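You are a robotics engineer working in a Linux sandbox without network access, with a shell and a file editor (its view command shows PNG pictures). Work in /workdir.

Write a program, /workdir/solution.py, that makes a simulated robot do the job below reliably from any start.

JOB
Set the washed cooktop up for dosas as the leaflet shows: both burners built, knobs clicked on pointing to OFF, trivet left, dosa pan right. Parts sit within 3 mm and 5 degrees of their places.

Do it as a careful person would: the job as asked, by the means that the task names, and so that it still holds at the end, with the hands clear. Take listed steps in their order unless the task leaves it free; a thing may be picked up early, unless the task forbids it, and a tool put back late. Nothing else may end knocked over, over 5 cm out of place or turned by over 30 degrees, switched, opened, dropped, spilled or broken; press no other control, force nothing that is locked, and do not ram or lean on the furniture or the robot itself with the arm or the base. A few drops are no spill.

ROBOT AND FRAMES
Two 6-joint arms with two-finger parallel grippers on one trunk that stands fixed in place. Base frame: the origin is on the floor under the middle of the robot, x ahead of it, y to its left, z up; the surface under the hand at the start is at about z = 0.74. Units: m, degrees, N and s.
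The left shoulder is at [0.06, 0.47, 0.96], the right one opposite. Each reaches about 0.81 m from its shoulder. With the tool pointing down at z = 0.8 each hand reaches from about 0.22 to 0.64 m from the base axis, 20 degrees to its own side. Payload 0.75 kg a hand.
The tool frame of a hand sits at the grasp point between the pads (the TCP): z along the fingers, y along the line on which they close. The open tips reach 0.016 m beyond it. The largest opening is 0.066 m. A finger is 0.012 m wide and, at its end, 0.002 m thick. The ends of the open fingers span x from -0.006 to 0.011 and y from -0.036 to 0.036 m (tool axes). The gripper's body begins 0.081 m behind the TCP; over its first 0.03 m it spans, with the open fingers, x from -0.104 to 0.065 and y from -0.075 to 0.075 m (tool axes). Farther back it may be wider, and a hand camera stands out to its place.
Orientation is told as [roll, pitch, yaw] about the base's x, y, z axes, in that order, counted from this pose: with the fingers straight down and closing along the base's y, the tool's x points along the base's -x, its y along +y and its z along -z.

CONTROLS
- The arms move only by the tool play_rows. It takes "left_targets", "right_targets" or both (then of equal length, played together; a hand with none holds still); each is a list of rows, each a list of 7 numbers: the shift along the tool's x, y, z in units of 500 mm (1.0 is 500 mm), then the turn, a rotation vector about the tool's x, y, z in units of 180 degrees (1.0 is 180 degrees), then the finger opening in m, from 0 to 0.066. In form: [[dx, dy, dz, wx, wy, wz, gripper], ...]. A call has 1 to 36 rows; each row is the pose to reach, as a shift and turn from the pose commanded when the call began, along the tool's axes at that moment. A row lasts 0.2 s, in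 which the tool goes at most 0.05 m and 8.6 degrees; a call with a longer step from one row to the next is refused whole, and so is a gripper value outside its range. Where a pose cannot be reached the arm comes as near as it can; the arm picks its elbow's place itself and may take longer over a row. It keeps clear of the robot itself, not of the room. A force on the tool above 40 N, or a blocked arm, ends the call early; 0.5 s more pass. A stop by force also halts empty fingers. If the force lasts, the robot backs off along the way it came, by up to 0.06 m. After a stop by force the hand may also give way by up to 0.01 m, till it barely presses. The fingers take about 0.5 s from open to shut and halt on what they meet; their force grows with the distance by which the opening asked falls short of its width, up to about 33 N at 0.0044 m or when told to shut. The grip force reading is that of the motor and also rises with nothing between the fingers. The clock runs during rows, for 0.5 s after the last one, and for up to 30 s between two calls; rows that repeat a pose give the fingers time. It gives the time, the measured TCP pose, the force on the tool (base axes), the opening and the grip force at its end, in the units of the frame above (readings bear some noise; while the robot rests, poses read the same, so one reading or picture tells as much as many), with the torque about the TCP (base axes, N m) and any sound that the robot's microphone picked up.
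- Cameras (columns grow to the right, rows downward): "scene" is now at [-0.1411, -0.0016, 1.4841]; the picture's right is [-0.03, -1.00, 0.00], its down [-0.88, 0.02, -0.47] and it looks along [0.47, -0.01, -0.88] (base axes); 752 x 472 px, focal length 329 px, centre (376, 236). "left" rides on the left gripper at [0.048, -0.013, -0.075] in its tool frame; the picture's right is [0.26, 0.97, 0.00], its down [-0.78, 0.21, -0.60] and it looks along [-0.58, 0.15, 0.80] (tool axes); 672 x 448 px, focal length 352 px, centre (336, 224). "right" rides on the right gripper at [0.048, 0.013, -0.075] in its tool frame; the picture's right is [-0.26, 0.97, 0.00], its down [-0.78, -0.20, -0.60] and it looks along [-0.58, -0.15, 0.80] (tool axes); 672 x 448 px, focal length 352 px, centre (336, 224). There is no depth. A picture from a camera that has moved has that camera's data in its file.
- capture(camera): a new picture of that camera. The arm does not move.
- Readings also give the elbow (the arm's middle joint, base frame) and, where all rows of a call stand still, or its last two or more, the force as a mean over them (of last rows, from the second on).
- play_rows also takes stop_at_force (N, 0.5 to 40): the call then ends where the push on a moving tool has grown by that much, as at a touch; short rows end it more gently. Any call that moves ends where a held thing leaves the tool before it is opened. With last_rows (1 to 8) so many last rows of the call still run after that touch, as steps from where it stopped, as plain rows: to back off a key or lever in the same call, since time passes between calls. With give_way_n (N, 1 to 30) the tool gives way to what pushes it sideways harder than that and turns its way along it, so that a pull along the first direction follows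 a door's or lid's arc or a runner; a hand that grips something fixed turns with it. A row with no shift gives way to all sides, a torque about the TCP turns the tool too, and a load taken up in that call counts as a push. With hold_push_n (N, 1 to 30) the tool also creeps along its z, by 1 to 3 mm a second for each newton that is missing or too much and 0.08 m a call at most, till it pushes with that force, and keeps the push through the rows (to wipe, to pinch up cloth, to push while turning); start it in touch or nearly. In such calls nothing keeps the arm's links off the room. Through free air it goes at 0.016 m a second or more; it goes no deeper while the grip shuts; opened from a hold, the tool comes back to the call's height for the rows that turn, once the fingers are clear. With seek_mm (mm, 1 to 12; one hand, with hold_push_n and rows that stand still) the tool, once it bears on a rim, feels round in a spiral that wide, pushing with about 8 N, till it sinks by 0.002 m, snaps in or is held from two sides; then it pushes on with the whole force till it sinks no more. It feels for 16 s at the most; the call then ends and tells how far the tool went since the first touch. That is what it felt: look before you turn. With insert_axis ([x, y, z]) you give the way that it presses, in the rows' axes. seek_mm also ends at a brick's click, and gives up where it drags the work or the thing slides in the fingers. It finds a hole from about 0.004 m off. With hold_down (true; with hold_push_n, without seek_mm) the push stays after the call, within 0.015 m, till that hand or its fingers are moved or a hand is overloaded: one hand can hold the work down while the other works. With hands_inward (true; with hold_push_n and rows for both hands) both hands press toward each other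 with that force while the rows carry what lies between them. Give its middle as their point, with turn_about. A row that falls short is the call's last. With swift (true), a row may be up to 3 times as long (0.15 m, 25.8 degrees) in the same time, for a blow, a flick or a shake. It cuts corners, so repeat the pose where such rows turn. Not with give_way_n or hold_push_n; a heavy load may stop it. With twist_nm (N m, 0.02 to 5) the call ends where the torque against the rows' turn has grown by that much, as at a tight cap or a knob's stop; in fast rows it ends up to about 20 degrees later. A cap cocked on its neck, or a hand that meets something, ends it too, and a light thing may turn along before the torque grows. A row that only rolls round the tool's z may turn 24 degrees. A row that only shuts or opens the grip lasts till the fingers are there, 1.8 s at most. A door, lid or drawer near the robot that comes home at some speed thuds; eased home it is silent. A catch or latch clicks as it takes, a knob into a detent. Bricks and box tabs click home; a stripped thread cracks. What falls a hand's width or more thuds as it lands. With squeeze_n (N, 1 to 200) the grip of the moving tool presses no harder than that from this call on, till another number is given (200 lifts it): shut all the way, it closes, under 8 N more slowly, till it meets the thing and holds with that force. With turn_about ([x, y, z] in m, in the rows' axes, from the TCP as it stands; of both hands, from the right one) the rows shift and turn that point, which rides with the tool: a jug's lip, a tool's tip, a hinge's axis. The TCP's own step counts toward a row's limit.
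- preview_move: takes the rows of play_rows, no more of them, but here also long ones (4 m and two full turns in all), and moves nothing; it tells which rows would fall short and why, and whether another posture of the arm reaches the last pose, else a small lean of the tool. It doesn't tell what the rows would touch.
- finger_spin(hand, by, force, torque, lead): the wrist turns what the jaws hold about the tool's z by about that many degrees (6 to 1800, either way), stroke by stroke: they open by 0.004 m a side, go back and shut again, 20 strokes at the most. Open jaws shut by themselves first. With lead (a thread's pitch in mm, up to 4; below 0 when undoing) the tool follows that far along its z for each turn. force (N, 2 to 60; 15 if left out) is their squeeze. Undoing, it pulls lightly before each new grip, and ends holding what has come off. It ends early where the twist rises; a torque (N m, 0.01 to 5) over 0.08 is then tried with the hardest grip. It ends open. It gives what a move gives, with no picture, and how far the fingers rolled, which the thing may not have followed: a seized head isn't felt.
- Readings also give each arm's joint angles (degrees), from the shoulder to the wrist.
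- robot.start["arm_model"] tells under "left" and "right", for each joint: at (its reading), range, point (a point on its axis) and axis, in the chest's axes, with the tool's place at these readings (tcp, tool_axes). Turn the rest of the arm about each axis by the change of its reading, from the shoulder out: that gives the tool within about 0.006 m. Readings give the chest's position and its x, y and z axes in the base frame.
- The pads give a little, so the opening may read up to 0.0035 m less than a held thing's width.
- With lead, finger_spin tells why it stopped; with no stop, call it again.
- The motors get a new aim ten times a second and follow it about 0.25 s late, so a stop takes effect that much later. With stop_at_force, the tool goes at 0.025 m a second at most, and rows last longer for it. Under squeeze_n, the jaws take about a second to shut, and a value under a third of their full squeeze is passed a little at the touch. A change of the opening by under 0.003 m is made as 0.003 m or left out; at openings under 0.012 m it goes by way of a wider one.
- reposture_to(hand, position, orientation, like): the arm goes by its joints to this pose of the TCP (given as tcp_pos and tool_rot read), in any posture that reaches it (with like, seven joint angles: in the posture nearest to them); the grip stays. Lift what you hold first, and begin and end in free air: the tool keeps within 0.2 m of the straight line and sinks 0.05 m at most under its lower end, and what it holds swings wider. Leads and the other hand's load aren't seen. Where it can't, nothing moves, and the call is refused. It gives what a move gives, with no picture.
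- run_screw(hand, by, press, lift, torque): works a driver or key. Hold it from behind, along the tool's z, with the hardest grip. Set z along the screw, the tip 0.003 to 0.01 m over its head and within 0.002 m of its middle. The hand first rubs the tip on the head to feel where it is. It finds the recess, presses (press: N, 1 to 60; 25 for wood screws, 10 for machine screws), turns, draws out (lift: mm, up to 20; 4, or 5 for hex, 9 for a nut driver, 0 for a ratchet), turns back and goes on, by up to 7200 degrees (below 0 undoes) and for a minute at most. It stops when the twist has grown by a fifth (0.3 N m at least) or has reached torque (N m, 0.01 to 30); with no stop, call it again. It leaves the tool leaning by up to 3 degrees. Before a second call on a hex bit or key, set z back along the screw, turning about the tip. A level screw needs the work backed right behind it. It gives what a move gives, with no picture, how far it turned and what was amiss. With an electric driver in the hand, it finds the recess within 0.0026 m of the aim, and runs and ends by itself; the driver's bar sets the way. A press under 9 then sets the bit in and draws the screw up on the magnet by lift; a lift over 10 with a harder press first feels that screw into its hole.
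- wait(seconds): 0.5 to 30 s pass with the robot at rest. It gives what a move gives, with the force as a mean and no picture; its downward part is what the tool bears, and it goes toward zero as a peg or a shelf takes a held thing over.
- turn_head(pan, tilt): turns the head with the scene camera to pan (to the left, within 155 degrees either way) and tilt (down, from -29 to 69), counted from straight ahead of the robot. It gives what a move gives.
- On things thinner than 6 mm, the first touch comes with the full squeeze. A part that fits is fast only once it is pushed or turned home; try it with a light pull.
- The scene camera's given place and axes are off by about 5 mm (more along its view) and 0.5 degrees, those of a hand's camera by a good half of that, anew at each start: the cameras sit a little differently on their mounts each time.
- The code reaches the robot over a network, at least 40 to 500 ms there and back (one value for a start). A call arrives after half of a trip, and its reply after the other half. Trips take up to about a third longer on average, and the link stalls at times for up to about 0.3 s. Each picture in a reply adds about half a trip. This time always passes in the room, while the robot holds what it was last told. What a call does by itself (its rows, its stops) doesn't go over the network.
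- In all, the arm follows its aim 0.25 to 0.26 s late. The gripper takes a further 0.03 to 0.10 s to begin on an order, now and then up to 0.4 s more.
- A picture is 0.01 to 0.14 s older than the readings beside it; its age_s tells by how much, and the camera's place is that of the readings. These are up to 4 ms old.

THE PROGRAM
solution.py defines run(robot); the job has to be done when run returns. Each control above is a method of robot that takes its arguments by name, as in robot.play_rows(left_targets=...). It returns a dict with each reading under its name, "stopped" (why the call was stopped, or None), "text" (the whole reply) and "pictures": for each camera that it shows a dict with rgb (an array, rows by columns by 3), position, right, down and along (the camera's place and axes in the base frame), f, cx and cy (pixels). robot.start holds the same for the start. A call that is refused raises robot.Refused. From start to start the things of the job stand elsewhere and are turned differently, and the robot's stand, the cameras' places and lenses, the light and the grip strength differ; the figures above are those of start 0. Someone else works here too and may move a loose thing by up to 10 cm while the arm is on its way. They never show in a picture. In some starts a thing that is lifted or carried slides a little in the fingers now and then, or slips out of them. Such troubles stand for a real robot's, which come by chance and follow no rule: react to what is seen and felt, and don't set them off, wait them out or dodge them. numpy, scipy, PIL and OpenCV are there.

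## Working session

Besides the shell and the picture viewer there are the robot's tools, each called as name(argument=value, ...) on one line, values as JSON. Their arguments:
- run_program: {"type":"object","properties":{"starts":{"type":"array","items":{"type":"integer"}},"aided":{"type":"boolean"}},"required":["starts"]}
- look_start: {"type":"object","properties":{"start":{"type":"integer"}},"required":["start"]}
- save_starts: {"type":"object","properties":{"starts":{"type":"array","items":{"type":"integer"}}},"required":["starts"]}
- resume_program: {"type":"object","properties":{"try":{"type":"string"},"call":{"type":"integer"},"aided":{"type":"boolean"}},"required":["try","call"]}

Start 0 reads:
time_s: 0.0
left_tcp_pos: [0.3439, 0.0782, 0.9955]
left_tool_rot: [1.2, 0.8, -0.3]
left_contact_force: [-0.9, 0.1, 0.4]
left_wrist_torque: [-0.02, -0.02, 0.0]
left_finger_gap: 0.0659
left_gripper_force: 0.0
left_joint angles: [54.1, 26.9, 0.0, 64.1, 0.0, 90.5, 53.7]
left_elbow: [0.1709, 0.3169, 1.1998]
right_tcp_pos: [0.3189, -0.1527, 1.0245]
right_tool_rot: [-0.8, 0.8, 0.2]
right_contact_force: [0.0, -0.7, -0.2]
right_wrist_torque: [0.01, -0.01, 0.01]
right_finger_gap: 0.0659
right_gripper_force: 0.0
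right_joint angles: [50.7, 10.7, 0.0, 83.0, 0.1, 87.5, 50.4]
right_elbow: [0.1321, -0.3809, 1.244]
chest position: [-0.0, -0.0001, 0.9601]
chest axes: [[1.0, -0.0002, 0.0], [0.0002, 1.0, 0.0], [0.0, 0.0, 1.0]]
head pan, tilt: [-1.4, 62.0]
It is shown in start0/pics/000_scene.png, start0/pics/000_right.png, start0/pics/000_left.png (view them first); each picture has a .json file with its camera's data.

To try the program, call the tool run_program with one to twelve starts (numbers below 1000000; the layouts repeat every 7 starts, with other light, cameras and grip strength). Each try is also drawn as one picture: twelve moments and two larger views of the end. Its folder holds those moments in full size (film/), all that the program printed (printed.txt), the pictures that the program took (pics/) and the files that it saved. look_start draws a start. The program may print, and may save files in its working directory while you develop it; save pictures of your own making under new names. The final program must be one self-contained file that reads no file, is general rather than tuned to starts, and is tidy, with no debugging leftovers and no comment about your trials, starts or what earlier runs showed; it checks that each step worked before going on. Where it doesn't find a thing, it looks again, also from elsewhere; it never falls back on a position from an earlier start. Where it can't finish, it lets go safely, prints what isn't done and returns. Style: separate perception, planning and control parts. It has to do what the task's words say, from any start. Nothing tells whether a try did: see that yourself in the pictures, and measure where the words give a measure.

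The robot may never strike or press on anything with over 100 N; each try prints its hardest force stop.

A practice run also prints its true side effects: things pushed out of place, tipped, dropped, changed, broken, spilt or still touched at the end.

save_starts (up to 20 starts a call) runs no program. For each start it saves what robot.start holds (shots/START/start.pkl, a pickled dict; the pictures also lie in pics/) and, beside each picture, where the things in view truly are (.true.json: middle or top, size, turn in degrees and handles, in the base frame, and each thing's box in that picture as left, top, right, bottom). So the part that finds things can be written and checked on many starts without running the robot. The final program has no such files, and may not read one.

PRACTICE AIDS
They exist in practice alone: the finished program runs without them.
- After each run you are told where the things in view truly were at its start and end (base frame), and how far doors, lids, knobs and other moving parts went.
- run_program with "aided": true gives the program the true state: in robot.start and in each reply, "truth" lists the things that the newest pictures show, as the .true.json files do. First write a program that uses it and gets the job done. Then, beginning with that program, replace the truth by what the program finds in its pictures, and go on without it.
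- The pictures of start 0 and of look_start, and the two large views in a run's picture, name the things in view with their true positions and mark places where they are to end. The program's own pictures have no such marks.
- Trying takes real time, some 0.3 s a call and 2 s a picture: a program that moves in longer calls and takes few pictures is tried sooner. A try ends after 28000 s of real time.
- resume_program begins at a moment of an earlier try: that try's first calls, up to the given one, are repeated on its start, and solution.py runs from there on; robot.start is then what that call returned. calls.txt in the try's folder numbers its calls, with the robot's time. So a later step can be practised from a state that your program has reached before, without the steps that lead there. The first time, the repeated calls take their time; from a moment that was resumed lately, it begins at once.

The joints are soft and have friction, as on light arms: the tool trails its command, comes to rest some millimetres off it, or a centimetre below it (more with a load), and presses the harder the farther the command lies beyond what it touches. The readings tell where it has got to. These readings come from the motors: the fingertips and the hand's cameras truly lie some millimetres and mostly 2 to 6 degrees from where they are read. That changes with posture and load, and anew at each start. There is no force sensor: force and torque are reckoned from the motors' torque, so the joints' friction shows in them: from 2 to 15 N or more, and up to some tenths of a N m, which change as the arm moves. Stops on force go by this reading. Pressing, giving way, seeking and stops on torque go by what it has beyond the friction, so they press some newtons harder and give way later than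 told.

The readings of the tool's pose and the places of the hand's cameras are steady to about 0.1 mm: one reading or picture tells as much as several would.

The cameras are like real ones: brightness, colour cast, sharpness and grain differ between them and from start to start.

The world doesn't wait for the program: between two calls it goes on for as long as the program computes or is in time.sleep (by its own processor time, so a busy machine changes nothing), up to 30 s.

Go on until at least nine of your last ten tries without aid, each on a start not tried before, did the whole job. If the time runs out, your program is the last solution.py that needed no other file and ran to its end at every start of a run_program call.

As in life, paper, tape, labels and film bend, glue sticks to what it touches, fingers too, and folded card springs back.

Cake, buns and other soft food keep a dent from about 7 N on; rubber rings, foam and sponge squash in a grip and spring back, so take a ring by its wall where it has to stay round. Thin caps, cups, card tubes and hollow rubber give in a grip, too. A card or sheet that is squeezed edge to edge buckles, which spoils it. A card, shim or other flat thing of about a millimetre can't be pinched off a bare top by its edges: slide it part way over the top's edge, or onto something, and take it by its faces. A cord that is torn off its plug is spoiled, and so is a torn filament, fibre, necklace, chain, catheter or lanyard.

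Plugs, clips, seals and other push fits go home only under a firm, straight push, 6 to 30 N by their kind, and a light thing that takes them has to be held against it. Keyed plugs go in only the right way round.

```bash
cd /workdir; ls -laR . | head -50; nproc; free -g; python3 -c "import numpy, scipy, cv2, PIL; print(numpy.__version__, scipy.__version__, cv2.__version__, PIL.__version__)"; python3 --version
```

```text
.:
total 16
drwxr-xr-x  4 agent agent 4096 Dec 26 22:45 .
drwxr-xr-x 22 root  root  4096 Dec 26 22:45 ..
drwxr-xr-x  2 agent agent 4096 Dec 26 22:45 pics
drwxr-xr-x  3 agent agent 4096 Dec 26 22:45 start0

./pics:
total 8
drwxr-xr-x 2 agent agent 4096 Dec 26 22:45 .
drwxr-xr-x 4 agent agent 4096 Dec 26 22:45 ..

./start0:
total 12
drwxr-xr-x 3 agent agent 4096 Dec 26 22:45 .
drwxr-xr-x 4 agent agent 4096 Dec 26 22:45 ..
drwxr-xr-x 2 agent agent 4096 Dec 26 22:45 pics

./start0/pics:
total 1340
drwxr-xr-x 2 agent agent   4096 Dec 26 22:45 .
drwxr-xr-x 3 agent agent   4096 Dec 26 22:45 ..
-rw-r--r-- 1 agent agent    197 Jan  1  1970 000_left.json
-rw-r--r-- 1 agent agent 450291 Jan  1  1970 000_left.png
-rw-r--r-- 1 agent agent    201 Jan  1  1970 000_right.json
-rw-r--r-- 1 agent agent 462681 Jan  1  1970 000_right.png
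-rw-r--r-- 1 agent agent    200 Jan  1  1970 000_scene.json
-rw-r--r-- 1 agent agent 436115 Jan  1  1970 000_scene.png
2
               total        used        free      shared  buff/cache   available
Mem:               3           0           3           0           0           3
Swap:              0           0           0
2.3.5 1.16.1 4.12.0 12.3.0
Python 3.13.15
```

View /workdir/start0/pics/000_scene.png

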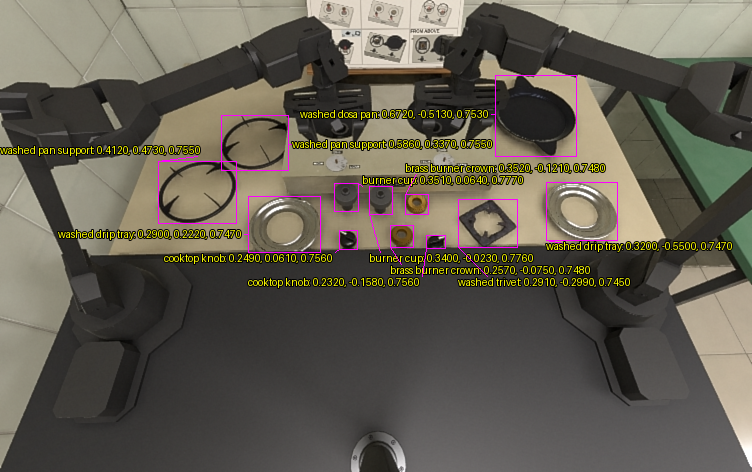

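View /workdir/start0/pics/000_right.png

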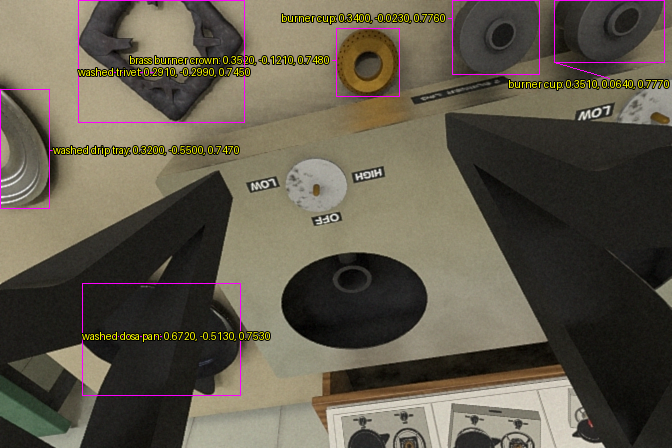

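View /workdir/start0/pics/000_left.png

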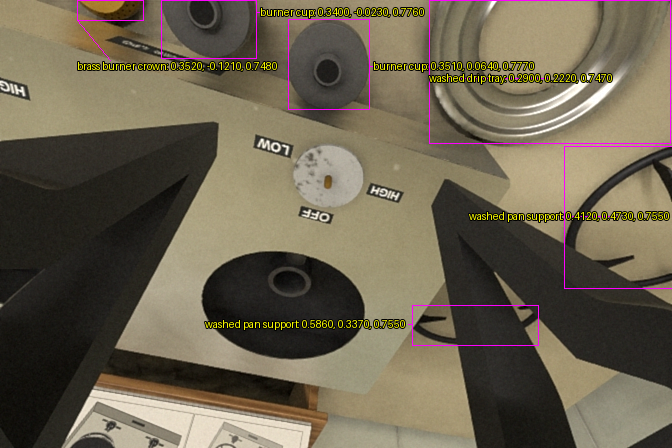

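save_starts(starts=[0,1,2,3,4,5,6,7,8,9,10,11,12,13])

```text
shots/0: start.pkl, pics/000_scene.true.json, pics/000_right.true.json, pics/000_left.true.json
shots/1: start.pkl, pics/000_scene.true.json, pics/000_right.true.json, pics/000_left.true.json
shots/2: start.pkl, pics/000_scene.true.json, pics/000_right.true.json, pics/000_left.true.json
shots/3: start.pkl, pics/000_scene.true.json, pics/000_right.true.json, pics/000_left.true.json
shots/4: start.pkl, pics/000_scene.true.json, pics/000_right.true.json, pics/000_left.true.json
shots/5: start.pkl, pics/000_scene.true.json, pics/000_right.true.json, pics/000_left.true.json
shots/6: start.pkl, pics/000_scene.true.json, pics/000_right.true.json, pics/000_left.true.json
shots/7: start.pkl, pics/000_scene.true.json, pics/000_right.true.json, pics/000_left.true.json
shots/8: start.pkl, pics/000_scene.true.json, pics/000_right.true.json, pics/000_left.true.json
shots/9: start.pkl, pics/000_scene.true.json, pics/000_right.true.json, pics/000_left.true.json
shots/10: start.pkl, pics/000_scene.true.json, pics/000_right.true.json, pics/000_left.true.json
shots/11: start.pkl, pics/000_scene.true.json, pics/000_right.true.json, pics/000_left.true.json
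shots/12: start.pkl, pics/000_scene.true.json, pics/000_right.true.json, pics/000_left.true.json
shots/13: start.pkl, pics/000_scene.true.json, pics/000_right.true.json, pics/000_left.true.json
```

```bash
cd /workdir; cat start0/pics/*.json
```

```text
{"position": [0.297, 0.0634, 1.0705], "right": [-0.2501, 0.9679, 0.0244], "down": [0.7857, 0.1882, 0.5893], "along": [0.5657, 0.1666, -0.8076], "f": 352.5, "cx": 336.0, "cy": 224.0, "age_s": 0.018}{"position": [0.2723, -0.1393, 1.0995], "right": [0.2521, 0.9675, -0.0164], "down": [0.7848, -0.1945, 0.5884], "along": [0.5661, -0.1612, -0.8084], "f": 352.5, "cx": 336.0, "cy": 224.0, "age_s": 0.044}{"position": [-0.1411, -0.0016, 1.4841], "right": [-0.0253, -0.9997, 0.0], "down": [-0.8827, 0.0224, -0.4694], "along": [0.4692, -0.0119, -0.883], "f": 328.7, "cx": 376.0, "cy": 236.0, "age_s": 0.024}
```

```bash
cd /workdir; cat shots/0/pics/000_scene.true.json; echo; python3 -c "
import pickle
d=pickle.load(open('shots/0/start.pkl','rb'))
for k,v in d.items():
    if k=='pictures':
        for c,p in v.items(): print(c,{a:(b if a!='rgb' else b.shape) for a,b in p.items()})
    else: print(k,':',v)
"; ls shots/0/pics
```

```text
{"time_s": 0.0, "things": [{"name": "burner cup", "centre": [0.351, 0.064, 0.777], "size": [0.058, 0.058, 0.073], "yaw": -77.0, "tilt": 0, "foot_top_z": [0.74, 0.813], "box": [334, 183, 358, 211]}, {"name": "washed drip tray", "centre": [0.29, 0.222, 0.747], "size": [0.179, 0.179, 0.014], "yaw": -92.0, "tilt": 0, "foot_top_z": [0.74, 0.754], "box": [248, 196, 320, 252]}, {"name": "brass burner crown", "centre": [0.352, -0.121, 0.748], "size": [0.058, 0.058, 0.016], "yaw": -120.0, "tilt": 0, "foot_top_z": [0.74, 0.756], "box": [405, 194, 428, 214]}, {"name": "washed pan support", "centre": [0.586, 0.337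, 0.755], "size": [0.205, 0.205, 0.031], "yaw": -59.0, "tilt": 0, "foot_top_z": [0.74, 0.771], "box": [221, 115, 288, 170]}, {"name": "burner cup", "centre": [0.34, -0.023, 0.776], "size": [0.058, 0.058, 0.073], "yaw": -108.0, "tilt": 0, "foot_top_z": [0.74, 0.813], "box": [369, 186, 392, 214]}, {"name": "washed drip tray", "centre": [0.32, -0.55, 0.747], "size": [0.179, 0.179, 0.014], "yaw": -99.0, "tilt": 0, "foot_top_z": [0.74, 0.754], "box": [546, 182, 617, 240]}, {"name": "brass burner crown", "centre": [0.257, -0.075, 0.748], "size": [0.058, 0.058, 0.016], "yaw": -92.0, "tilt": 0, "foot_top_z": [0.74, 0.756], "box": [390, 225, 413, 247]}, {"name": "washed pan support", "centre": [0.412, 0.473, 0.755], "size": [0.205, 0.205, 0.031], "yaw": -39.0, "tilt": 0, "foot_top_z": [0.74, 0.771], "box": [158, 161, 236, 223]}, {"name": "washed trivet", "centre": [0.291, -0.299, 0.745], "size": [0.115, 0.104, 0.009], "yaw": -61.0, "tilt": 0, "foot_top_z": [0.74, 0.749], "box": [458, 199, 517, 247]}, {"name": "washed dosa pan", "centre": [0.672, -0.513, 0.753], "size": [0.351, 0.251, 0.026], "yaw": 2.0, "tilt": 0, "foot_top_z": [0.74, 0.766], "box": [495, 75, 576, 156]}, {"name": "cooktop knob", "centre": [0.249, 0.061, 0.756], "size": [0.045, 0.045, 0.032], "yaw": -30.0, "tilt": 0, "foot_top_z": [0.74, 0.772], "box": [339, 230, 357, 249]}, {"name": "cooktop knob", "centre": [0.232, -0.158, 0.756], "size": [0.045, 0.045, 0.032], "yaw": -165.0, "tilt": 0, "foot_top_z": [0.74, 0.772], "box": [426, 235, 445, 248]}]}
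stopped : None
text : time_s: 0.0
left_tcp_pos: [0.3439, 0.0782, 0.9955]
left_tool_rot: [1.2, 0.8, -0.3]
left_contact_force: [-0.9, 0.1, 0.4]
left_wrist_torque: [-0.02, -0.02, 0.0]
left_finger_gap: 0.0659
left_gripper_force: 0.0
left_joint angles: [54.1, 26.9, 0.0, 64.1, 0.0, 90.5, 53.7]
left_elbow: [0.1709, 0.3169, 1.1998]
right_tcp_pos: [0.3189, -0.1527, 1.0245]
right_tool_rot: [-0.8, 0.8, 0.2]
right_contact_force: [0.0, -0.7, -0.2]
right_wrist_torque: [0.01, -0.01, 0.01]
right_finger_gap: 0.0659
right_gripper_force: 0.0
right_joint angles: [50.7, 10.7, 0.0, 83.0, 0.1, 87.5, 50.4]
right_elbow: [0.1321, -0.3809, 1.244]
chest position: [-0.0, -0.0001, 0.9601]
chest axes: [[1.0, -0.0002, 0.0], [0.0002, 1.0, 0.0], [0.0, 0.0, 1.0]]
head pan, tilt: [-1.4, 62.0]
time_s : 0.0
left_tcp_pos : [0.3439, 0.0782, 0.9955]
left_tool_rot : [1.2, 0.8, -0.3]
left_contact_force : [-0.9, 0.1, 0.4]
left_wrist_torque : [-0.02, -0.02, 0.0]
left_finger_gap : 0.0659
left_gripper_force : 0.0
left_joint angles : [54.1, 26.9, 0.0, 64.1, 0.0, 90.5, 53.7]
left_elbow : [0.1709, 0.3169, 1.1998]
right_tcp_pos : [0.3189, -0.1527, 1.0245]
right_tool_rot : [-0.8, 0.8, 0.2]
right_contact_force : [0.0, -0.7, -0.2]
right_wrist_torque : [0.01, -0.01, 0.01]
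right_finger_gap : 0.0659
right_gripper_force : 0.0
right_joint angles : [50.7, 10.7, 0.0, 83.0, 0.1, 87.5, 50.4]
right_elbow : [0.1321, -0.3809, 1.244]
chest position : [-0.0, -0.0001, 0.9601]
chest axes : [[1.0, -0.0002, 0.0], [0.0002, 1.0, 0.0], [0.0, 0.0, 1.0]]
head pan, tilt : [-1.4, 62.0]
scene {'position': array([-0.1411, -0.0016,  1.4841]), 'right': array([-0.0253, -0.9997,  0.    ]), 'down': array([-0.8827,  0.0224, -0.4694]), 'along': array([ 0.4692, -0.0119, -0.883 ]), 'f': 328.7, 'cx': 376.0, 'cy': 236.0, 'age_s': 0.024, 'rgb': (472, 752, 3)}
right {'position': array([ 0.2723, -0.1393,  1.0995]), 'right': array([ 0.2521,  0.9675, -0.0164]), 'down': array([ 0.7848, -0.1945,  0.5884]), 'along': array([ 0.5661, -0.1612, -0.8084]), 'f': 352.5, 'cx': 336.0, 'cy': 224.0, 'age_s': 0.044, 'rgb': (448, 672, 3)}
left {'position': array([0.297 , 0.0634, 1.0705]), 'right': array([-0.2501,  0.9679,  0.0244]), 'down': array([0.7857, 0.1882, 0.5893]), 'along': array([ 0.5657,  0.1666, -0.8076]), 'f': 352.5, 'cx': 336.0, 'cy': 224.0, 'age_s': 0.018, 'rgb': (448, 672, 3)}
arm_model : {'left': {'at': [54.07, 26.93, 0.0, 64.08, 0.02, 90.46, 53.71], 'range': [[-175.0, 175.0], [-104.0, 70.0], [0.0, 0.0], [2.0, 178.0], [-175.0, 175.0], [-105.0, 126.0], [-175.0, 175.0]], 'point': [[0.06, 0.47, -0.0481], [0.06, 0.47, 0.0], [0.06, 0.47, 0.0], [0.1709, 0.317, 0.2405], [0.2882, 0.155, 0.237], [0.3469, 0.0741, 0.2352], [0.3453, 0.0762, 0.1305]], 'axis': [[0.0, 0.0, -1.0], [0.8098, 0.5867, 0.0], [0.0, 0.0, 0.0], [0.8098, 0.5867, 0.0], [-0.5867, 0.8096, 0.0176], [0.8098, 0.5868, -0.0004], [0.0154, -0.0206, 0.9997]], 'slides': [False, False, False, False, False, False, False], 'tcp': [0.3439, 0.0782, 0.0355], 'tool_axes': [[-0.9999, 0.0055, 0.0147], [0.0058, 0.9998, 0.0205], [-0.0146, 0.0206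, -0.9997]]}, 'right': {'at': [50.73, 10.73, 0.0, 82.99, 0.13, 87.46, 50.45], 'range': [[-175.0, 175.0], [-104.0, 70.0], [0.0, 0.0], [2.0, 178.0], [-175.0, 175.0], [-105.0, 126.0], [-175.0, 175.0]], 'point': [[0.06, -0.47, -0.048], [0.06, -0.47, 0.0], [0.06, -0.47, 0.0], [0.1324, -0.3815, 0.2837], [0.2587, -0.227, 0.2707], [0.3219, -0.1497, 0.2642], [0.3203, -0.1512, 0.1595]], 'axis': [[0.0, 0.0, 1.0], [-0.7742, 0.633, 0.0], [0.0, 0.0, 0.0], [-0.7742, 0.633, 0.0], [0.6316, 0.7726, -0.0648], [-0.7741, 0.6331, 0.0023], [-0.0148, -0.0144, -0.9998]], 'slides': [False, False, False, False, False, False, False], 'tcp': [0.319, -0.1526, 0.0645], 'tool_axes': [[-0.9999, -0.0039, 0.0141], [-0.0041, 0.9999, -0.0143], [-0.014, -0.0144, -0.9998]]}}
000_left.json
000_left.png
000_left.true.json
000_right.json
000_right.png
000_right.true.json
000_scene.json
000_scene.png
000_scene.true.json
```

View /workdir/shots/0/pics/000_scene.png

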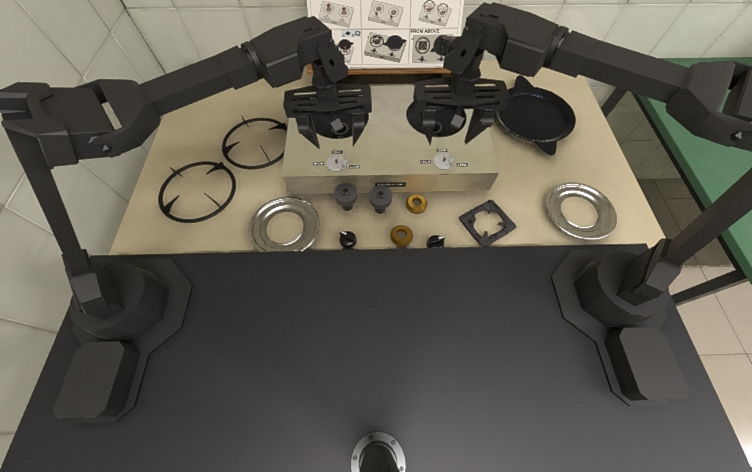

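```bash
cd /workdir; mkdir -p tmp; python3 -c "
import cv2,numpy as np
ims=[cv2.resize(cv2.imread(f'shots/{i}/pics/000_scene.png')[0:280,60:720],None,fx=1.4,fy=1.4,interpolation=cv2.INTER_CUBIC) for i in range(8)]
cv2.imwrite('tmp/a.png',np.vstack([np.hstack(ims[0:2]),np.hstack(ims[2:4]),np.hstack(ims[4:6]),np.hstack(ims[6:8])]))
"
python3 -c "
import json
for i in range(14):
    d=json.load(open(f'shots/{i}/pics/000_scene.true.json'))
    print(i)
    for t in d['things']: print('  ',t['name'],t['centre'],t['size'],t['yaw'],t['tilt'],t['foot_top_z'],{k:v for k,v in t.items() if k not in ('name','centre','size','yaw','tilt','foot_top_z','box')})
"
```

```text
0
   burner cup [0.351, 0.064, 0.777] [0.058, 0.058, 0.073] -77.0 0 [0.74, 0.813] {}
   washed drip tray [0.29, 0.222, 0.747] [0.179, 0.179, 0.014] -92.0 0 [0.74, 0.754] {}
   brass burner crown [0.352, -0.121, 0.748] [0.058, 0.058, 0.016] -120.0 0 [0.74, 0.756] {}
   washed pan support [0.586, 0.337, 0.755] [0.205, 0.205, 0.031] -59.0 0 [0.74, 0.771] {}
   burner cup [0.34, -0.023, 0.776] [0.058, 0.058, 0.073] -108.0 0 [0.74, 0.813] {}
   washed drip tray [0.32, -0.55, 0.747] [0.179, 0.179, 0.014] -99.0 0 [0.74, 0.754] {}
   brass burner crown [0.257, -0.075, 0.748] [0.058, 0.058, 0.016] -92.0 0 [0.74, 0.756] {}
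   washed pan support [0.412, 0.473, 0.755] [0.205, 0.205, 0.031] -39.0 0 [0.74, 0.771] {}
   washed trivet [0.291, -0.299, 0.745] [0.115, 0.104, 0.009] -61.0 0 [0.74, 0.749] {}
   washed dosa pan [0.672, -0.513, 0.753] [0.351, 0.251, 0.026] 2.0 0 [0.74, 0.766] {}
   cooktop knob [0.249, 0.061, 0.756] [0.045, 0.045, 0.032] -30.0 0 [0.74, 0.772] {}
   cooktop knob [0.232, -0.158, 0.756] [0.045, 0.045, 0.032] -165.0 0 [0.74, 0.772] {}
1
   burner cup [0.344, 0.085, 0.776] [0.058, 0.058, 0.073] -83.0 0 [0.74, 0.813] {}
   washed drip tray [0.289, 0.223, 0.747] [0.179, 0.179, 0.014] -90.0 0 [0.74, 0.754] {}
   brass burner crown [0.353, -0.101, 0.748] [0.058, 0.058, 0.016] -107.0 0 [0.74, 0.756] {}
   washed pan support [0.608, 0.325, 0.755] [0.205, 0.205, 0.031] -50.0 0 [0.74, 0.771] {}
   burner cup [0.347, -0.003, 0.776] [0.058, 0.058, 0.073] -85.0 0 [0.74, 0.813] {}
   washed drip tray [0.308, -0.495, 0.747] [0.179, 0.179, 0.014] -98.0 0 [0.74, 0.754] {}
   brass burner crown [0.241, -0.068, 0.748] [0.058, 0.058, 0.016] -107.0 0 [0.74, 0.756] {}
   washed pan support [0.329, 0.466, 0.755] [0.205, 0.205, 0.031] -42.0 0 [0.74, 0.771] {}
   washed trivet [0.339, -0.311, 0.745] [0.115, 0.104, 0.009] -91.0 0 [0.74, 0.749] {}
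   washed dosa pan [0.62, -0.458, 0.753] [0.351, 0.251, 0.026] -3.0 0 [0.74, 0.766] {}
   cooktop knob [0.235, 0.076, 0.756] [0.045, 0.045, 0.032] -50.0 0 [0.74, 0.772] {}
   cooktop knob [0.351, -0.191, 0.756] [0.045, 0.045, 0.032] -138.0 0 [0.74, 0.772] {}
2
   burner cup [0.385, 0.119, 0.776] [0.058, 0.058, 0.073] -100.0 0 [0.74, 0.813] {}
   washed drip tray [0.328, 0.26, 0.747] [0.179, 0.179, 0.014] -88.0 0 [0.74, 0.754] {}
   brass burner crown [0.384, -0.092, 0.748] [0.058, 0.058, 0.016] -91.0 0 [0.74, 0.756] {}
   washed pan support [0.646, 0.378, 0.755] [0.205, 0.205, 0.031] -80.0 0 [0.74, 0.771] {}
   burner cup [0.39, 0.034, 0.776] [0.058, 0.058, 0.073] -87.0 0 [0.74, 0.813] {}
   washed drip tray [0.327, -0.429, 0.747] [0.179, 0.179, 0.014] -85.0 0 [0.74, 0.754] {}
   brass burner crown [0.261, -0.017, 0.748] [0.058, 0.058, 0.016] -84.0 0 [0.74, 0.756] {}
   washed pan support [0.396, 0.511, 0.755] [0.205, 0.205, 0.031] -36.0 0 [0.74, 0.771] {}
   washed trivet [0.314, -0.242, 0.745] [0.115, 0.104, 0.009] -110.0 0 [0.74, 0.749] {}
   washed dosa pan [0.645, -0.43, 0.753] [0.351, 0.251, 0.026] -12.0 0 [0.74, 0.766] {}
   cooktop knob [0.3, 0.107, 0.756] [0.045, 0.045, 0.032] -21.0 0 [0.74, 0.772] {}
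   cooktop knob [0.289, -0.121, 0.756] [0.045, 0.045, 0.032] -160.0 0 [0.74, 0.772] {}
3
   burner cup [0.321, 0.06, 0.776] [0.058, 0.058, 0.073] -89.0 0 [0.74, 0.813] {}
   washed drip tray [0.28, 0.222, 0.747] [0.179, 0.179, 0.014] -91.0 0 [0.74, 0.754] {}
   brass burner crown [0.354, -0.118, 0.748] [0.058, 0.058, 0.016] -124.0 0 [0.74, 0.756] {}
   washed pan support [0.704, 0.391, 0.755] [0.205, 0.205, 0.031] -58.0 0 [0.74, 0.771] {}
   burner cup [0.351, -0.016, 0.777] [0.058, 0.058, 0.073] -91.0 0 [0.74, 0.813] {}
   washed drip tray [0.287, -0.525, 0.747] [0.179, 0.179, 0.014] -97.0 0 [0.74, 0.754] {}
   brass burner crown [0.229, -0.074, 0.748] [0.058, 0.058, 0.016] -80.0 0 [0.74, 0.756] {}
   washed pan support [0.37, 0.474, 0.755] [0.205, 0.205, 0.031] -35.0 0 [0.74, 0.771] {}
   washed trivet [0.28, -0.293, 0.745] [0.115, 0.104, 0.009] -90.0 0 [0.74, 0.749] {}
   washed dosa pan [0.615, -0.484, 0.753] [0.351, 0.251, 0.026] -17.0 0 [0.74, 0.766] {}
   cooktop knob [0.237, 0.041, 0.756] [0.045, 0.045, 0.032] -27.0 0 [0.74, 0.772] {}
   cooktop knob [0.232, -0.176, 0.756] [0.045, 0.045, 0.032] -172.0 0 [0.74, 0.772] {}
4
   burner cup [0.372, 0.129, 0.776] [0.058, 0.058, 0.073] -101.0 0 [0.74, 0.813] {}
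   washed drip tray [0.322, 0.268, 0.747] [0.179, 0.179, 0.014] -90.0 0 [0.74, 0.754] {}
   brass burner crown [0.375, -0.067, 0.748] [0.058, 0.058, 0.016] -125.0 0 [0.74, 0.756] {}
   washed pan support [0.702, 0.396, 0.755] [0.205, 0.205, 0.031] -62.0 0 [0.74, 0.771] {}
   burner cup [0.375, 0.034, 0.776] [0.058, 0.058, 0.073] -85.0 0 [0.74, 0.813] {}
   washed drip tray [0.336, -0.459, 0.747] [0.179, 0.179, 0.014] -90.0 0 [0.74, 0.754] {}
   brass burner crown [0.288, -0.023, 0.748] [0.058, 0.058, 0.016] -95.0 0 [0.74, 0.756] {}
   washed pan support [0.4, 0.527, 0.755] [0.205, 0.205, 0.031] -42.0 0 [0.74, 0.771] {}
   washed trivet [0.293, -0.246, 0.745] [0.115, 0.104, 0.009] -95.0 0 [0.74, 0.749] {}
   washed dosa pan [0.648, -0.463, 0.753] [0.351, 0.251, 0.026] 7.0 0 [0.74, 0.766] {}
   cooktop knob [0.291, 0.063, 0.756] [0.045, 0.045, 0.032] -36.0 0 [0.74, 0.772] {}
   cooktop knob [0.272, -0.107, 0.756] [0.045, 0.045, 0.032] -175.0 0 [0.74, 0.772] {}
5
   burner cup [0.348, 0.085, 0.776] [0.058, 0.058, 0.073] -108.0 0 [0.74, 0.813] {}
   washed drip tray [0.288, 0.23, 0.747] [0.179, 0.179, 0.014] -90.0 0 [0.74, 0.754] {}
   brass burner crown [0.341, -0.128, 0.748] [0.058, 0.058, 0.016] -126.0 0 [0.74, 0.756] {}
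   washed pan support [0.613, 0.321, 0.755] [0.205, 0.205, 0.031] -93.0 0 [0.74, 0.771] {}
   burner cup [0.327, -0.003, 0.776] [0.058, 0.058, 0.073] -108.0 0 [0.74, 0.813] {}
   washed drip tray [0.299, -0.509, 0.747] [0.179, 0.179, 0.014] -105.0 0 [0.74, 0.754] {}
   brass burner crown [0.226, -0.068, 0.748] [0.058, 0.058, 0.016] -88.0 0 [0.74, 0.756] {}
   washed pan support [0.345, 0.455, 0.755] [0.205, 0.205, 0.031] -40.0 0 [0.74, 0.771] {}
   washed trivet [0.281, -0.291, 0.745] [0.115, 0.104, 0.009] -87.0 0 [0.74, 0.749] {}
   washed dosa pan [0.624, -0.47, 0.753] [0.351, 0.251, 0.026] -6.0 0 [0.74, 0.766] {}
   cooktop knob [0.219, 0.051, 0.756] [0.045, 0.045, 0.032] -21.0 0 [0.74, 0.772] {}
   cooktop knob [0.247, -0.145, 0.756] [0.045, 0.045, 0.032] 176.0 0 [0.74, 0.772] {}
6
   burner cup [0.317, 0.074, 0.776] [0.058, 0.058, 0.073] -100.0 0 [0.74, 0.813] {}
   washed drip tray [0.285, 0.223, 0.747] [0.179, 0.179, 0.014] -89.0 0 [0.74, 0.754] {}
   brass burner crown [0.335, -0.155, 0.748] [0.058, 0.058, 0.016] -97.0 0 [0.74, 0.756] {}
   washed pan support [0.674, 0.35, 0.755] [0.205, 0.205, 0.031] -76.0 0 [0.74, 0.771] {}
   burner cup [0.337, -0.024, 0.776] [0.058, 0.058, 0.073] -91.0 0 [0.74, 0.813] {}
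   washed drip tray [0.31, -0.475, 0.747] [0.179, 0.179, 0.014] -91.0 0 [0.74, 0.754] {}
   brass burner crown [0.25, -0.068, 0.748] [0.058, 0.058, 0.016] -85.0 0 [0.74, 0.756] {}
   washed pan support [0.378, 0.457, 0.755] [0.205, 0.205, 0.031] -51.0 0 [0.74, 0.771] {}
   washed trivet [0.244, -0.286, 0.745] [0.115, 0.104, 0.009] -89.0 0 [0.74, 0.749] {}
   washed dosa pan [0.652, -0.515, 0.753] [0.351, 0.251, 0.026] 23.0 0 [0.74, 0.766] {}
   cooktop knob [0.232, 0.055, 0.756] [0.045, 0.045, 0.032] -71.0 0 [0.74, 0.772] {}
   cooktop knob [0.241, -0.171, 0.756] [0.045, 0.045, 0.032] -179.0 0 [0.74, 0.772] {}
7
   burner cup [0.351, 0.064, 0.777] [0.058, 0.058, 0.073] -77.0 0 [0.74, 0.813] {}
   washed drip tray [0.29, 0.223, 0.747] [0.179, 0.179, 0.014] -92.0 0 [0.74, 0.754] {}
   brass burner crown [0.352, -0.12, 0.748] [0.058, 0.058, 0.016] -120.0 0 [0.74, 0.756] {}
   washed pan support [0.586, 0.337, 0.755] [0.205, 0.205, 0.031] -59.0 0 [0.74, 0.771] {}
   burner cup [0.34, -0.023, 0.776] [0.058, 0.058, 0.073] -108.0 0 [0.74, 0.813] {}
   washed drip tray [0.32, -0.55, 0.747] [0.179, 0.179, 0.014] -99.0 0 [0.74, 0.754] {}
   brass burner crown [0.257, -0.074, 0.748] [0.058, 0.058, 0.016] -92.0 0 [0.74, 0.756] {}
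   washed pan support [0.412, 0.473, 0.755] [0.205, 0.205, 0.031] -39.0 0 [0.74, 0.771] {}
   washed trivet [0.291, -0.299, 0.745] [0.115, 0.104, 0.009] -61.0 0 [0.74, 0.749] {}
   washed dosa pan [0.672, -0.513, 0.753] [0.351, 0.251, 0.026] 2.0 0 [0.74, 0.766] {}
   cooktop knob [0.249, 0.061, 0.756] [0.045, 0.045, 0.032] -29.0 0 [0.74, 0.772] {}
   cooktop knob [0.233, -0.158, 0.756] [0.045, 0.045, 0.032] -165.0 0 [0.74, 0.772] {}
8
   burner cup [0.344, 0.085, 0.776] [0.058, 0.058, 0.073] -83.0 0 [0.74, 0.813] {}
   washed drip tray [0.289, 0.223, 0.747] [0.179, 0.179, 0.014] -90.0 0 [0.74, 0.754] {}
   brass burner crown [0.353, -0.101, 0.748] [0.058, 0.058, 0.016] -107.0 0 [0.74, 0.756] {}
   washed pan support [0.608, 0.325, 0.755] [0.205, 0.205, 0.031] -50.0 0 [0.74, 0.771] {}
   burner cup [0.347, -0.003, 0.776] [0.058, 0.058, 0.073] -85.0 0 [0.74, 0.813] {}
   washed drip tray [0.308, -0.495, 0.747] [0.179, 0.179, 0.014] -98.0 0 [0.74, 0.754] {}
   brass burner crown [0.241, -0.068, 0.748] [0.058, 0.058, 0.016] -107.0 0 [0.74, 0.756] {}
   washed pan support [0.329, 0.466, 0.755] [0.205, 0.205, 0.031] -42.0 0 [0.74, 0.771] {}
   washed trivet [0.339, -0.311, 0.745] [0.115, 0.104, 0.009] -91.0 0 [0.74, 0.749] {}
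   washed dosa pan [0.62, -0.458, 0.753] [0.351, 0.251, 0.026] -3.0 0 [0.74, 0.766] {}
   cooktop knob [0.235, 0.076, 0.756] [0.045, 0.045, 0.032] -50.0 0 [0.74, 0.772] {}
   cooktop knob [0.351, -0.191, 0.756] [0.045, 0.045, 0.032] -138.0 0 [0.74, 0.772] {}
9
   burner cup [0.385, 0.119, 0.776] [0.058, 0.058, 0.073] -100.0 0 [0.74, 0.813] {}
   washed drip tray [0.328, 0.26, 0.747] [0.179, 0.179, 0.014] -88.0 0 [0.74, 0.754] {}
   brass burner crown [0.384, -0.092, 0.748] [0.058, 0.058, 0.016] -91.0 0 [0.74, 0.756] {}
   washed pan support [0.646, 0.378, 0.755] [0.205, 0.205, 0.031] -80.0 0 [0.74, 0.771] {}
   burner cup [0.39, 0.034, 0.776] [0.058, 0.058, 0.073] -87.0 0 [0.74, 0.813] {}
   washed drip tray [0.327, -0.429, 0.747] [0.179, 0.179, 0.014] -85.0 0 [0.74, 0.754] {}
   brass burner crown [0.261, -0.017, 0.748] [0.058, 0.058, 0.016] -84.0 0 [0.74, 0.756] {}
   washed pan support [0.396, 0.511, 0.755] [0.205, 0.205, 0.031] -36.0 0 [0.74, 0.771] {}
   washed trivet [0.314, -0.242, 0.745] [0.115, 0.104, 0.009] -110.0 0 [0.74, 0.749] {}
   washed dosa pan [0.645, -0.43, 0.753] [0.351, 0.251, 0.026] -12.0 0 [0.74, 0.766] {}
   cooktop knob [0.3, 0.107, 0.756] [0.045, 0.045, 0.032] -21.0 0 [0.74, 0.772] {}
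   cooktop knob [0.289, -0.121, 0.756] [0.045, 0.045, 0.032] -160.0 0 [0.74, 0.772] {}
10
   burner cup [0.32, 0.06, 0.776] [0.058, 0.058, 0.073] -89.0 0 [0.74, 0.813] {}
   washed drip tray [0.28, 0.222, 0.747] [0.179, 0.179, 0.014] -91.0 0 [0.74, 0.754] {}
   brass burner crown [0.354, -0.118, 0.748] [0.058, 0.058, 0.016] -124.0 0 [0.74, 0.756] {}
   washed pan support [0.704, 0.391, 0.755] [0.205, 0.205, 0.031] -58.0 0 [0.74, 0.771] {}
   burner cup [0.351, -0.016, 0.777] [0.058, 0.058, 0.073] -91.0 0 [0.74, 0.813] {}
   washed drip tray [0.287, -0.525, 0.747] [0.179, 0.179, 0.014] -97.0 0 [0.74, 0.754] {}
   brass burner crown [0.229, -0.074, 0.748] [0.058, 0.058, 0.016] -80.0 0 [0.74, 0.756] {}
   washed pan support [0.37, 0.474, 0.755] [0.205, 0.205, 0.031] -35.0 0 [0.74, 0.771] {}
   washed trivet [0.28, -0.293, 0.745] [0.115, 0.104, 0.009] -90.0 0 [0.74, 0.749] {}
   washed dosa pan [0.615, -0.484, 0.753] [0.351, 0.251, 0.026] -16.0 0 [0.74, 0.766] {}
   cooktop knob [0.237, 0.041, 0.756] [0.045, 0.045, 0.032] -27.0 0 [0.74, 0.772] {}
   cooktop knob [0.232, -0.176, 0.756] [0.045, 0.045, 0.032] -172.0 0 [0.74, 0.772] {}
11
   burner cup [0.372, 0.129, 0.776] [0.058, 0.058, 0.073] -101.0 0 [0.74, 0.813] {}
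   washed drip tray [0.322, 0.268, 0.747] [0.179, 0.179, 0.014] -90.0 0 [0.74, 0.754] {}
   brass burner crown [0.375, -0.067, 0.748] [0.058, 0.058, 0.016] -125.0 0 [0.74, 0.756] {}
   washed pan support [0.702, 0.396, 0.755] [0.205, 0.205, 0.031] -62.0 0 [0.74, 0.771] {}
   burner cup [0.375, 0.034, 0.776] [0.058, 0.058, 0.073] -85.0 0 [0.74, 0.813] {}
   washed drip tray [0.336, -0.459, 0.747] [0.179, 0.179, 0.014] -90.0 0 [0.74, 0.754] {}
   brass burner crown [0.288, -0.023, 0.748] [0.058, 0.058, 0.016] -95.0 0 [0.74, 0.756] {}
   washed pan support [0.4, 0.527, 0.755] [0.205, 0.205, 0.031] -42.0 0 [0.74, 0.771] {}
   washed trivet [0.293, -0.246, 0.745] [0.115, 0.104, 0.009] -95.0 0 [0.74, 0.749] {}
   washed dosa pan [0.648, -0.463, 0.753] [0.351, 0.251, 0.026] 7.0 0 [0.74, 0.766] {}
   cooktop knob [0.291, 0.063, 0.756] [0.045, 0.045, 0.032] -36.0 0 [0.74, 0.772] {}
   cooktop knob [0.272, -0.107, 0.756] [0.045, 0.045, 0.032] -175.0 0 [0.74, 0.772] {}
12
   burner cup [0.348, 0.085, 0.776] [0.058, 0.058, 0.073] -108.0 0 [0.74, 0.813] {}
   washed drip tray [0.288, 0.23, 0.747] [0.179, 0.179, 0.014] -90.0 0 [0.74, 0.754] {}
   brass burner crown [0.341, -0.128, 0.748] [0.058, 0.058, 0.016] -126.0 0 [0.74, 0.756] {}
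   washed pan support [0.613, 0.321, 0.755] [0.205, 0.205, 0.031] -93.0 0 [0.74, 0.771] {}
   burner cup [0.327, -0.003, 0.776] [0.058, 0.058, 0.073] -108.0 0 [0.74, 0.813] {}
   washed drip tray [0.299, -0.509, 0.747] [0.179, 0.179, 0.014] -105.0 0 [0.74, 0.754] {}
   brass burner crown [0.226, -0.068, 0.748] [0.058, 0.058, 0.016] -88.0 0 [0.74, 0.756] {}
   washed pan support [0.345, 0.455, 0.755] [0.205, 0.205, 0.031] -40.0 0 [0.74, 0.771] {}
   washed trivet [0.281, -0.291, 0.745] [0.115, 0.104, 0.009] -87.0 0 [0.74, 0.749] {}
   washed dosa pan [0.624, -0.47, 0.753] [0.351, 0.251, 0.026] -6.0 0 [0.74, 0.766] {}
   cooktop knob [0.219, 0.051, 0.756] [0.045, 0.045, 0.032] -21.0 0 [0.74, 0.772] {}
   cooktop knob [0.247, -0.145, 0.756] [0.045, 0.045, 0.032] 176.0 0 [0.74, 0.772] {}
13
   burner cup [0.317, 0.074, 0.776] [0.058, 0.058, 0.073] -100.0 0 [0.74, 0.813] {}
   washed drip tray [0.285, 0.223, 0.747] [0.179, 0.179, 0.014] -89.0 0 [0.74, 0.754] {}
   brass burner crown [0.335, -0.155, 0.748] [0.058, 0.058, 0.016] -97.0 0 [0.74, 0.756] {}
   washed pan support [0.674, 0.35, 0.755] [0.205, 0.205, 0.031] -76.0 0 [0.74, 0.771] {}
   burner cup [0.337, -0.024, 0.776] [0.058, 0.058, 0.073] -91.0 0 [0.74, 0.813] {}
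   washed drip tray [0.31, -0.475, 0.747] [0.179, 0.179, 0.014] -91.0 0 [0.74, 0.754] {}
   brass burner crown [0.25, -0.068, 0.748] [0.058, 0.058, 0.016] -85.0 0 [0.74, 0.756] {}
   washed pan support [0.378, 0.457, 0.755] [0.205, 0.205, 0.031] -51.0 0 [0.74, 0.771] {}
   washed trivet [0.244, -0.286, 0.745] [0.115, 0.104, 0.009] -89.0 0 [0.74, 0.749] {}
   washed dosa pan [0.652, -0.515, 0.753] [0.351, 0.251, 0.026] 23.0 0 [0.74, 0.766] {}
   cooktop knob [0.232, 0.055, 0.756] [0.045, 0.045, 0.032] -71.0 0 [0.74, 0.772] {}
   cooktop knob [0.241, -0.171, 0.756] [0.045, 0.045, 0.032] -179.0 0 [0.74, 0.772] {}
```

View /workdir/tmp/a.png

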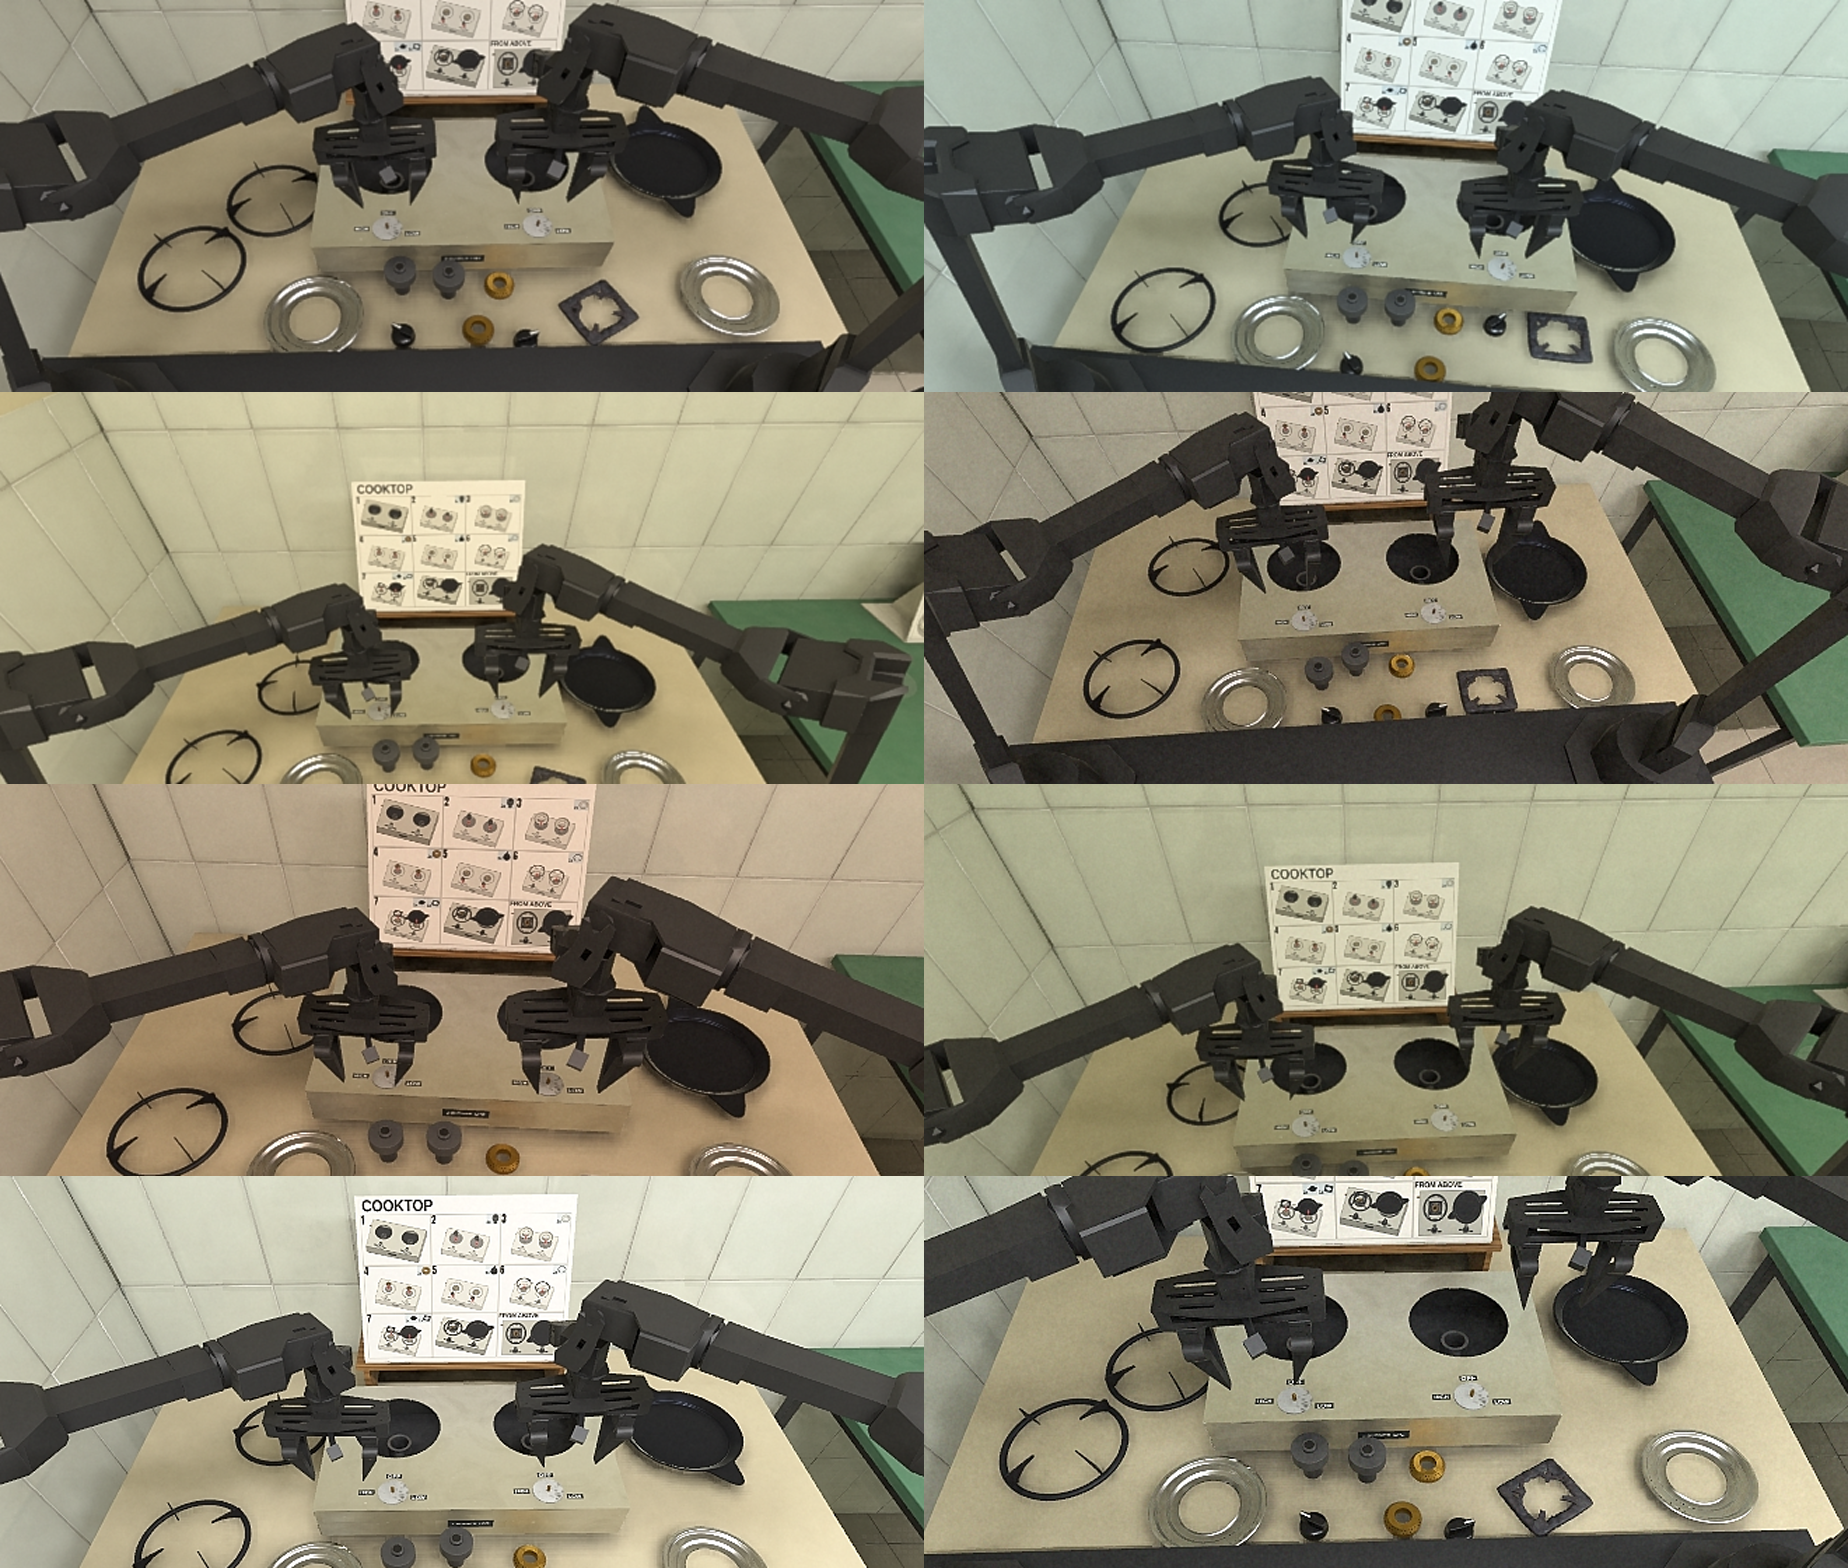

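look_start(start=6)

```text
time_s: 0.0
left_tcp_pos: [0.3251, 0.1388, 0.997]
left_tool_rot: [1.0, 0.8, -0.2]
left_contact_force: [0.4, -0.4, 0.7]
left_wrist_torque: [-0.03, 0.03, -0.01]
left_finger_gap: 0.0661
left_gripper_force: 0.1
left_joint angles: [51.3, 14.2, 0.0, 83.4, 0.0, 83.7, 51.1]
left_elbow: [0.1419, 0.3681, 1.2358]
right_tcp_pos: [0.3118, -0.1661, 1.0398]
right_tool_rot: [-0.9, 0.8, 0.2]
right_contact_force: [-0.2, -0.4, 0.9]
right_wrist_torque: [-0.01, 0.03, 0.01]
right_finger_gap: 0.0661
right_gripper_force: 0.0
right_joint angles: [50.3, 7.7, 0.0, 84.1, 0.0, 89.3, 50.1]
right_elbow: [0.123, -0.394, 1.249]
chest position: [-0.0, -0.0, 0.9601]
chest axes: [[1.0, -0.0002, 0.0], [0.0002, 1.0, 0.0], [0.0, 0.0, 1.0]]
head pan, tilt: [-1.1, 52.1]
pictures: runs/002_start6/pics/000_scene.png, runs/002_start6/pics/000_right.png, runs/002_start6/pics/000_left.png
```

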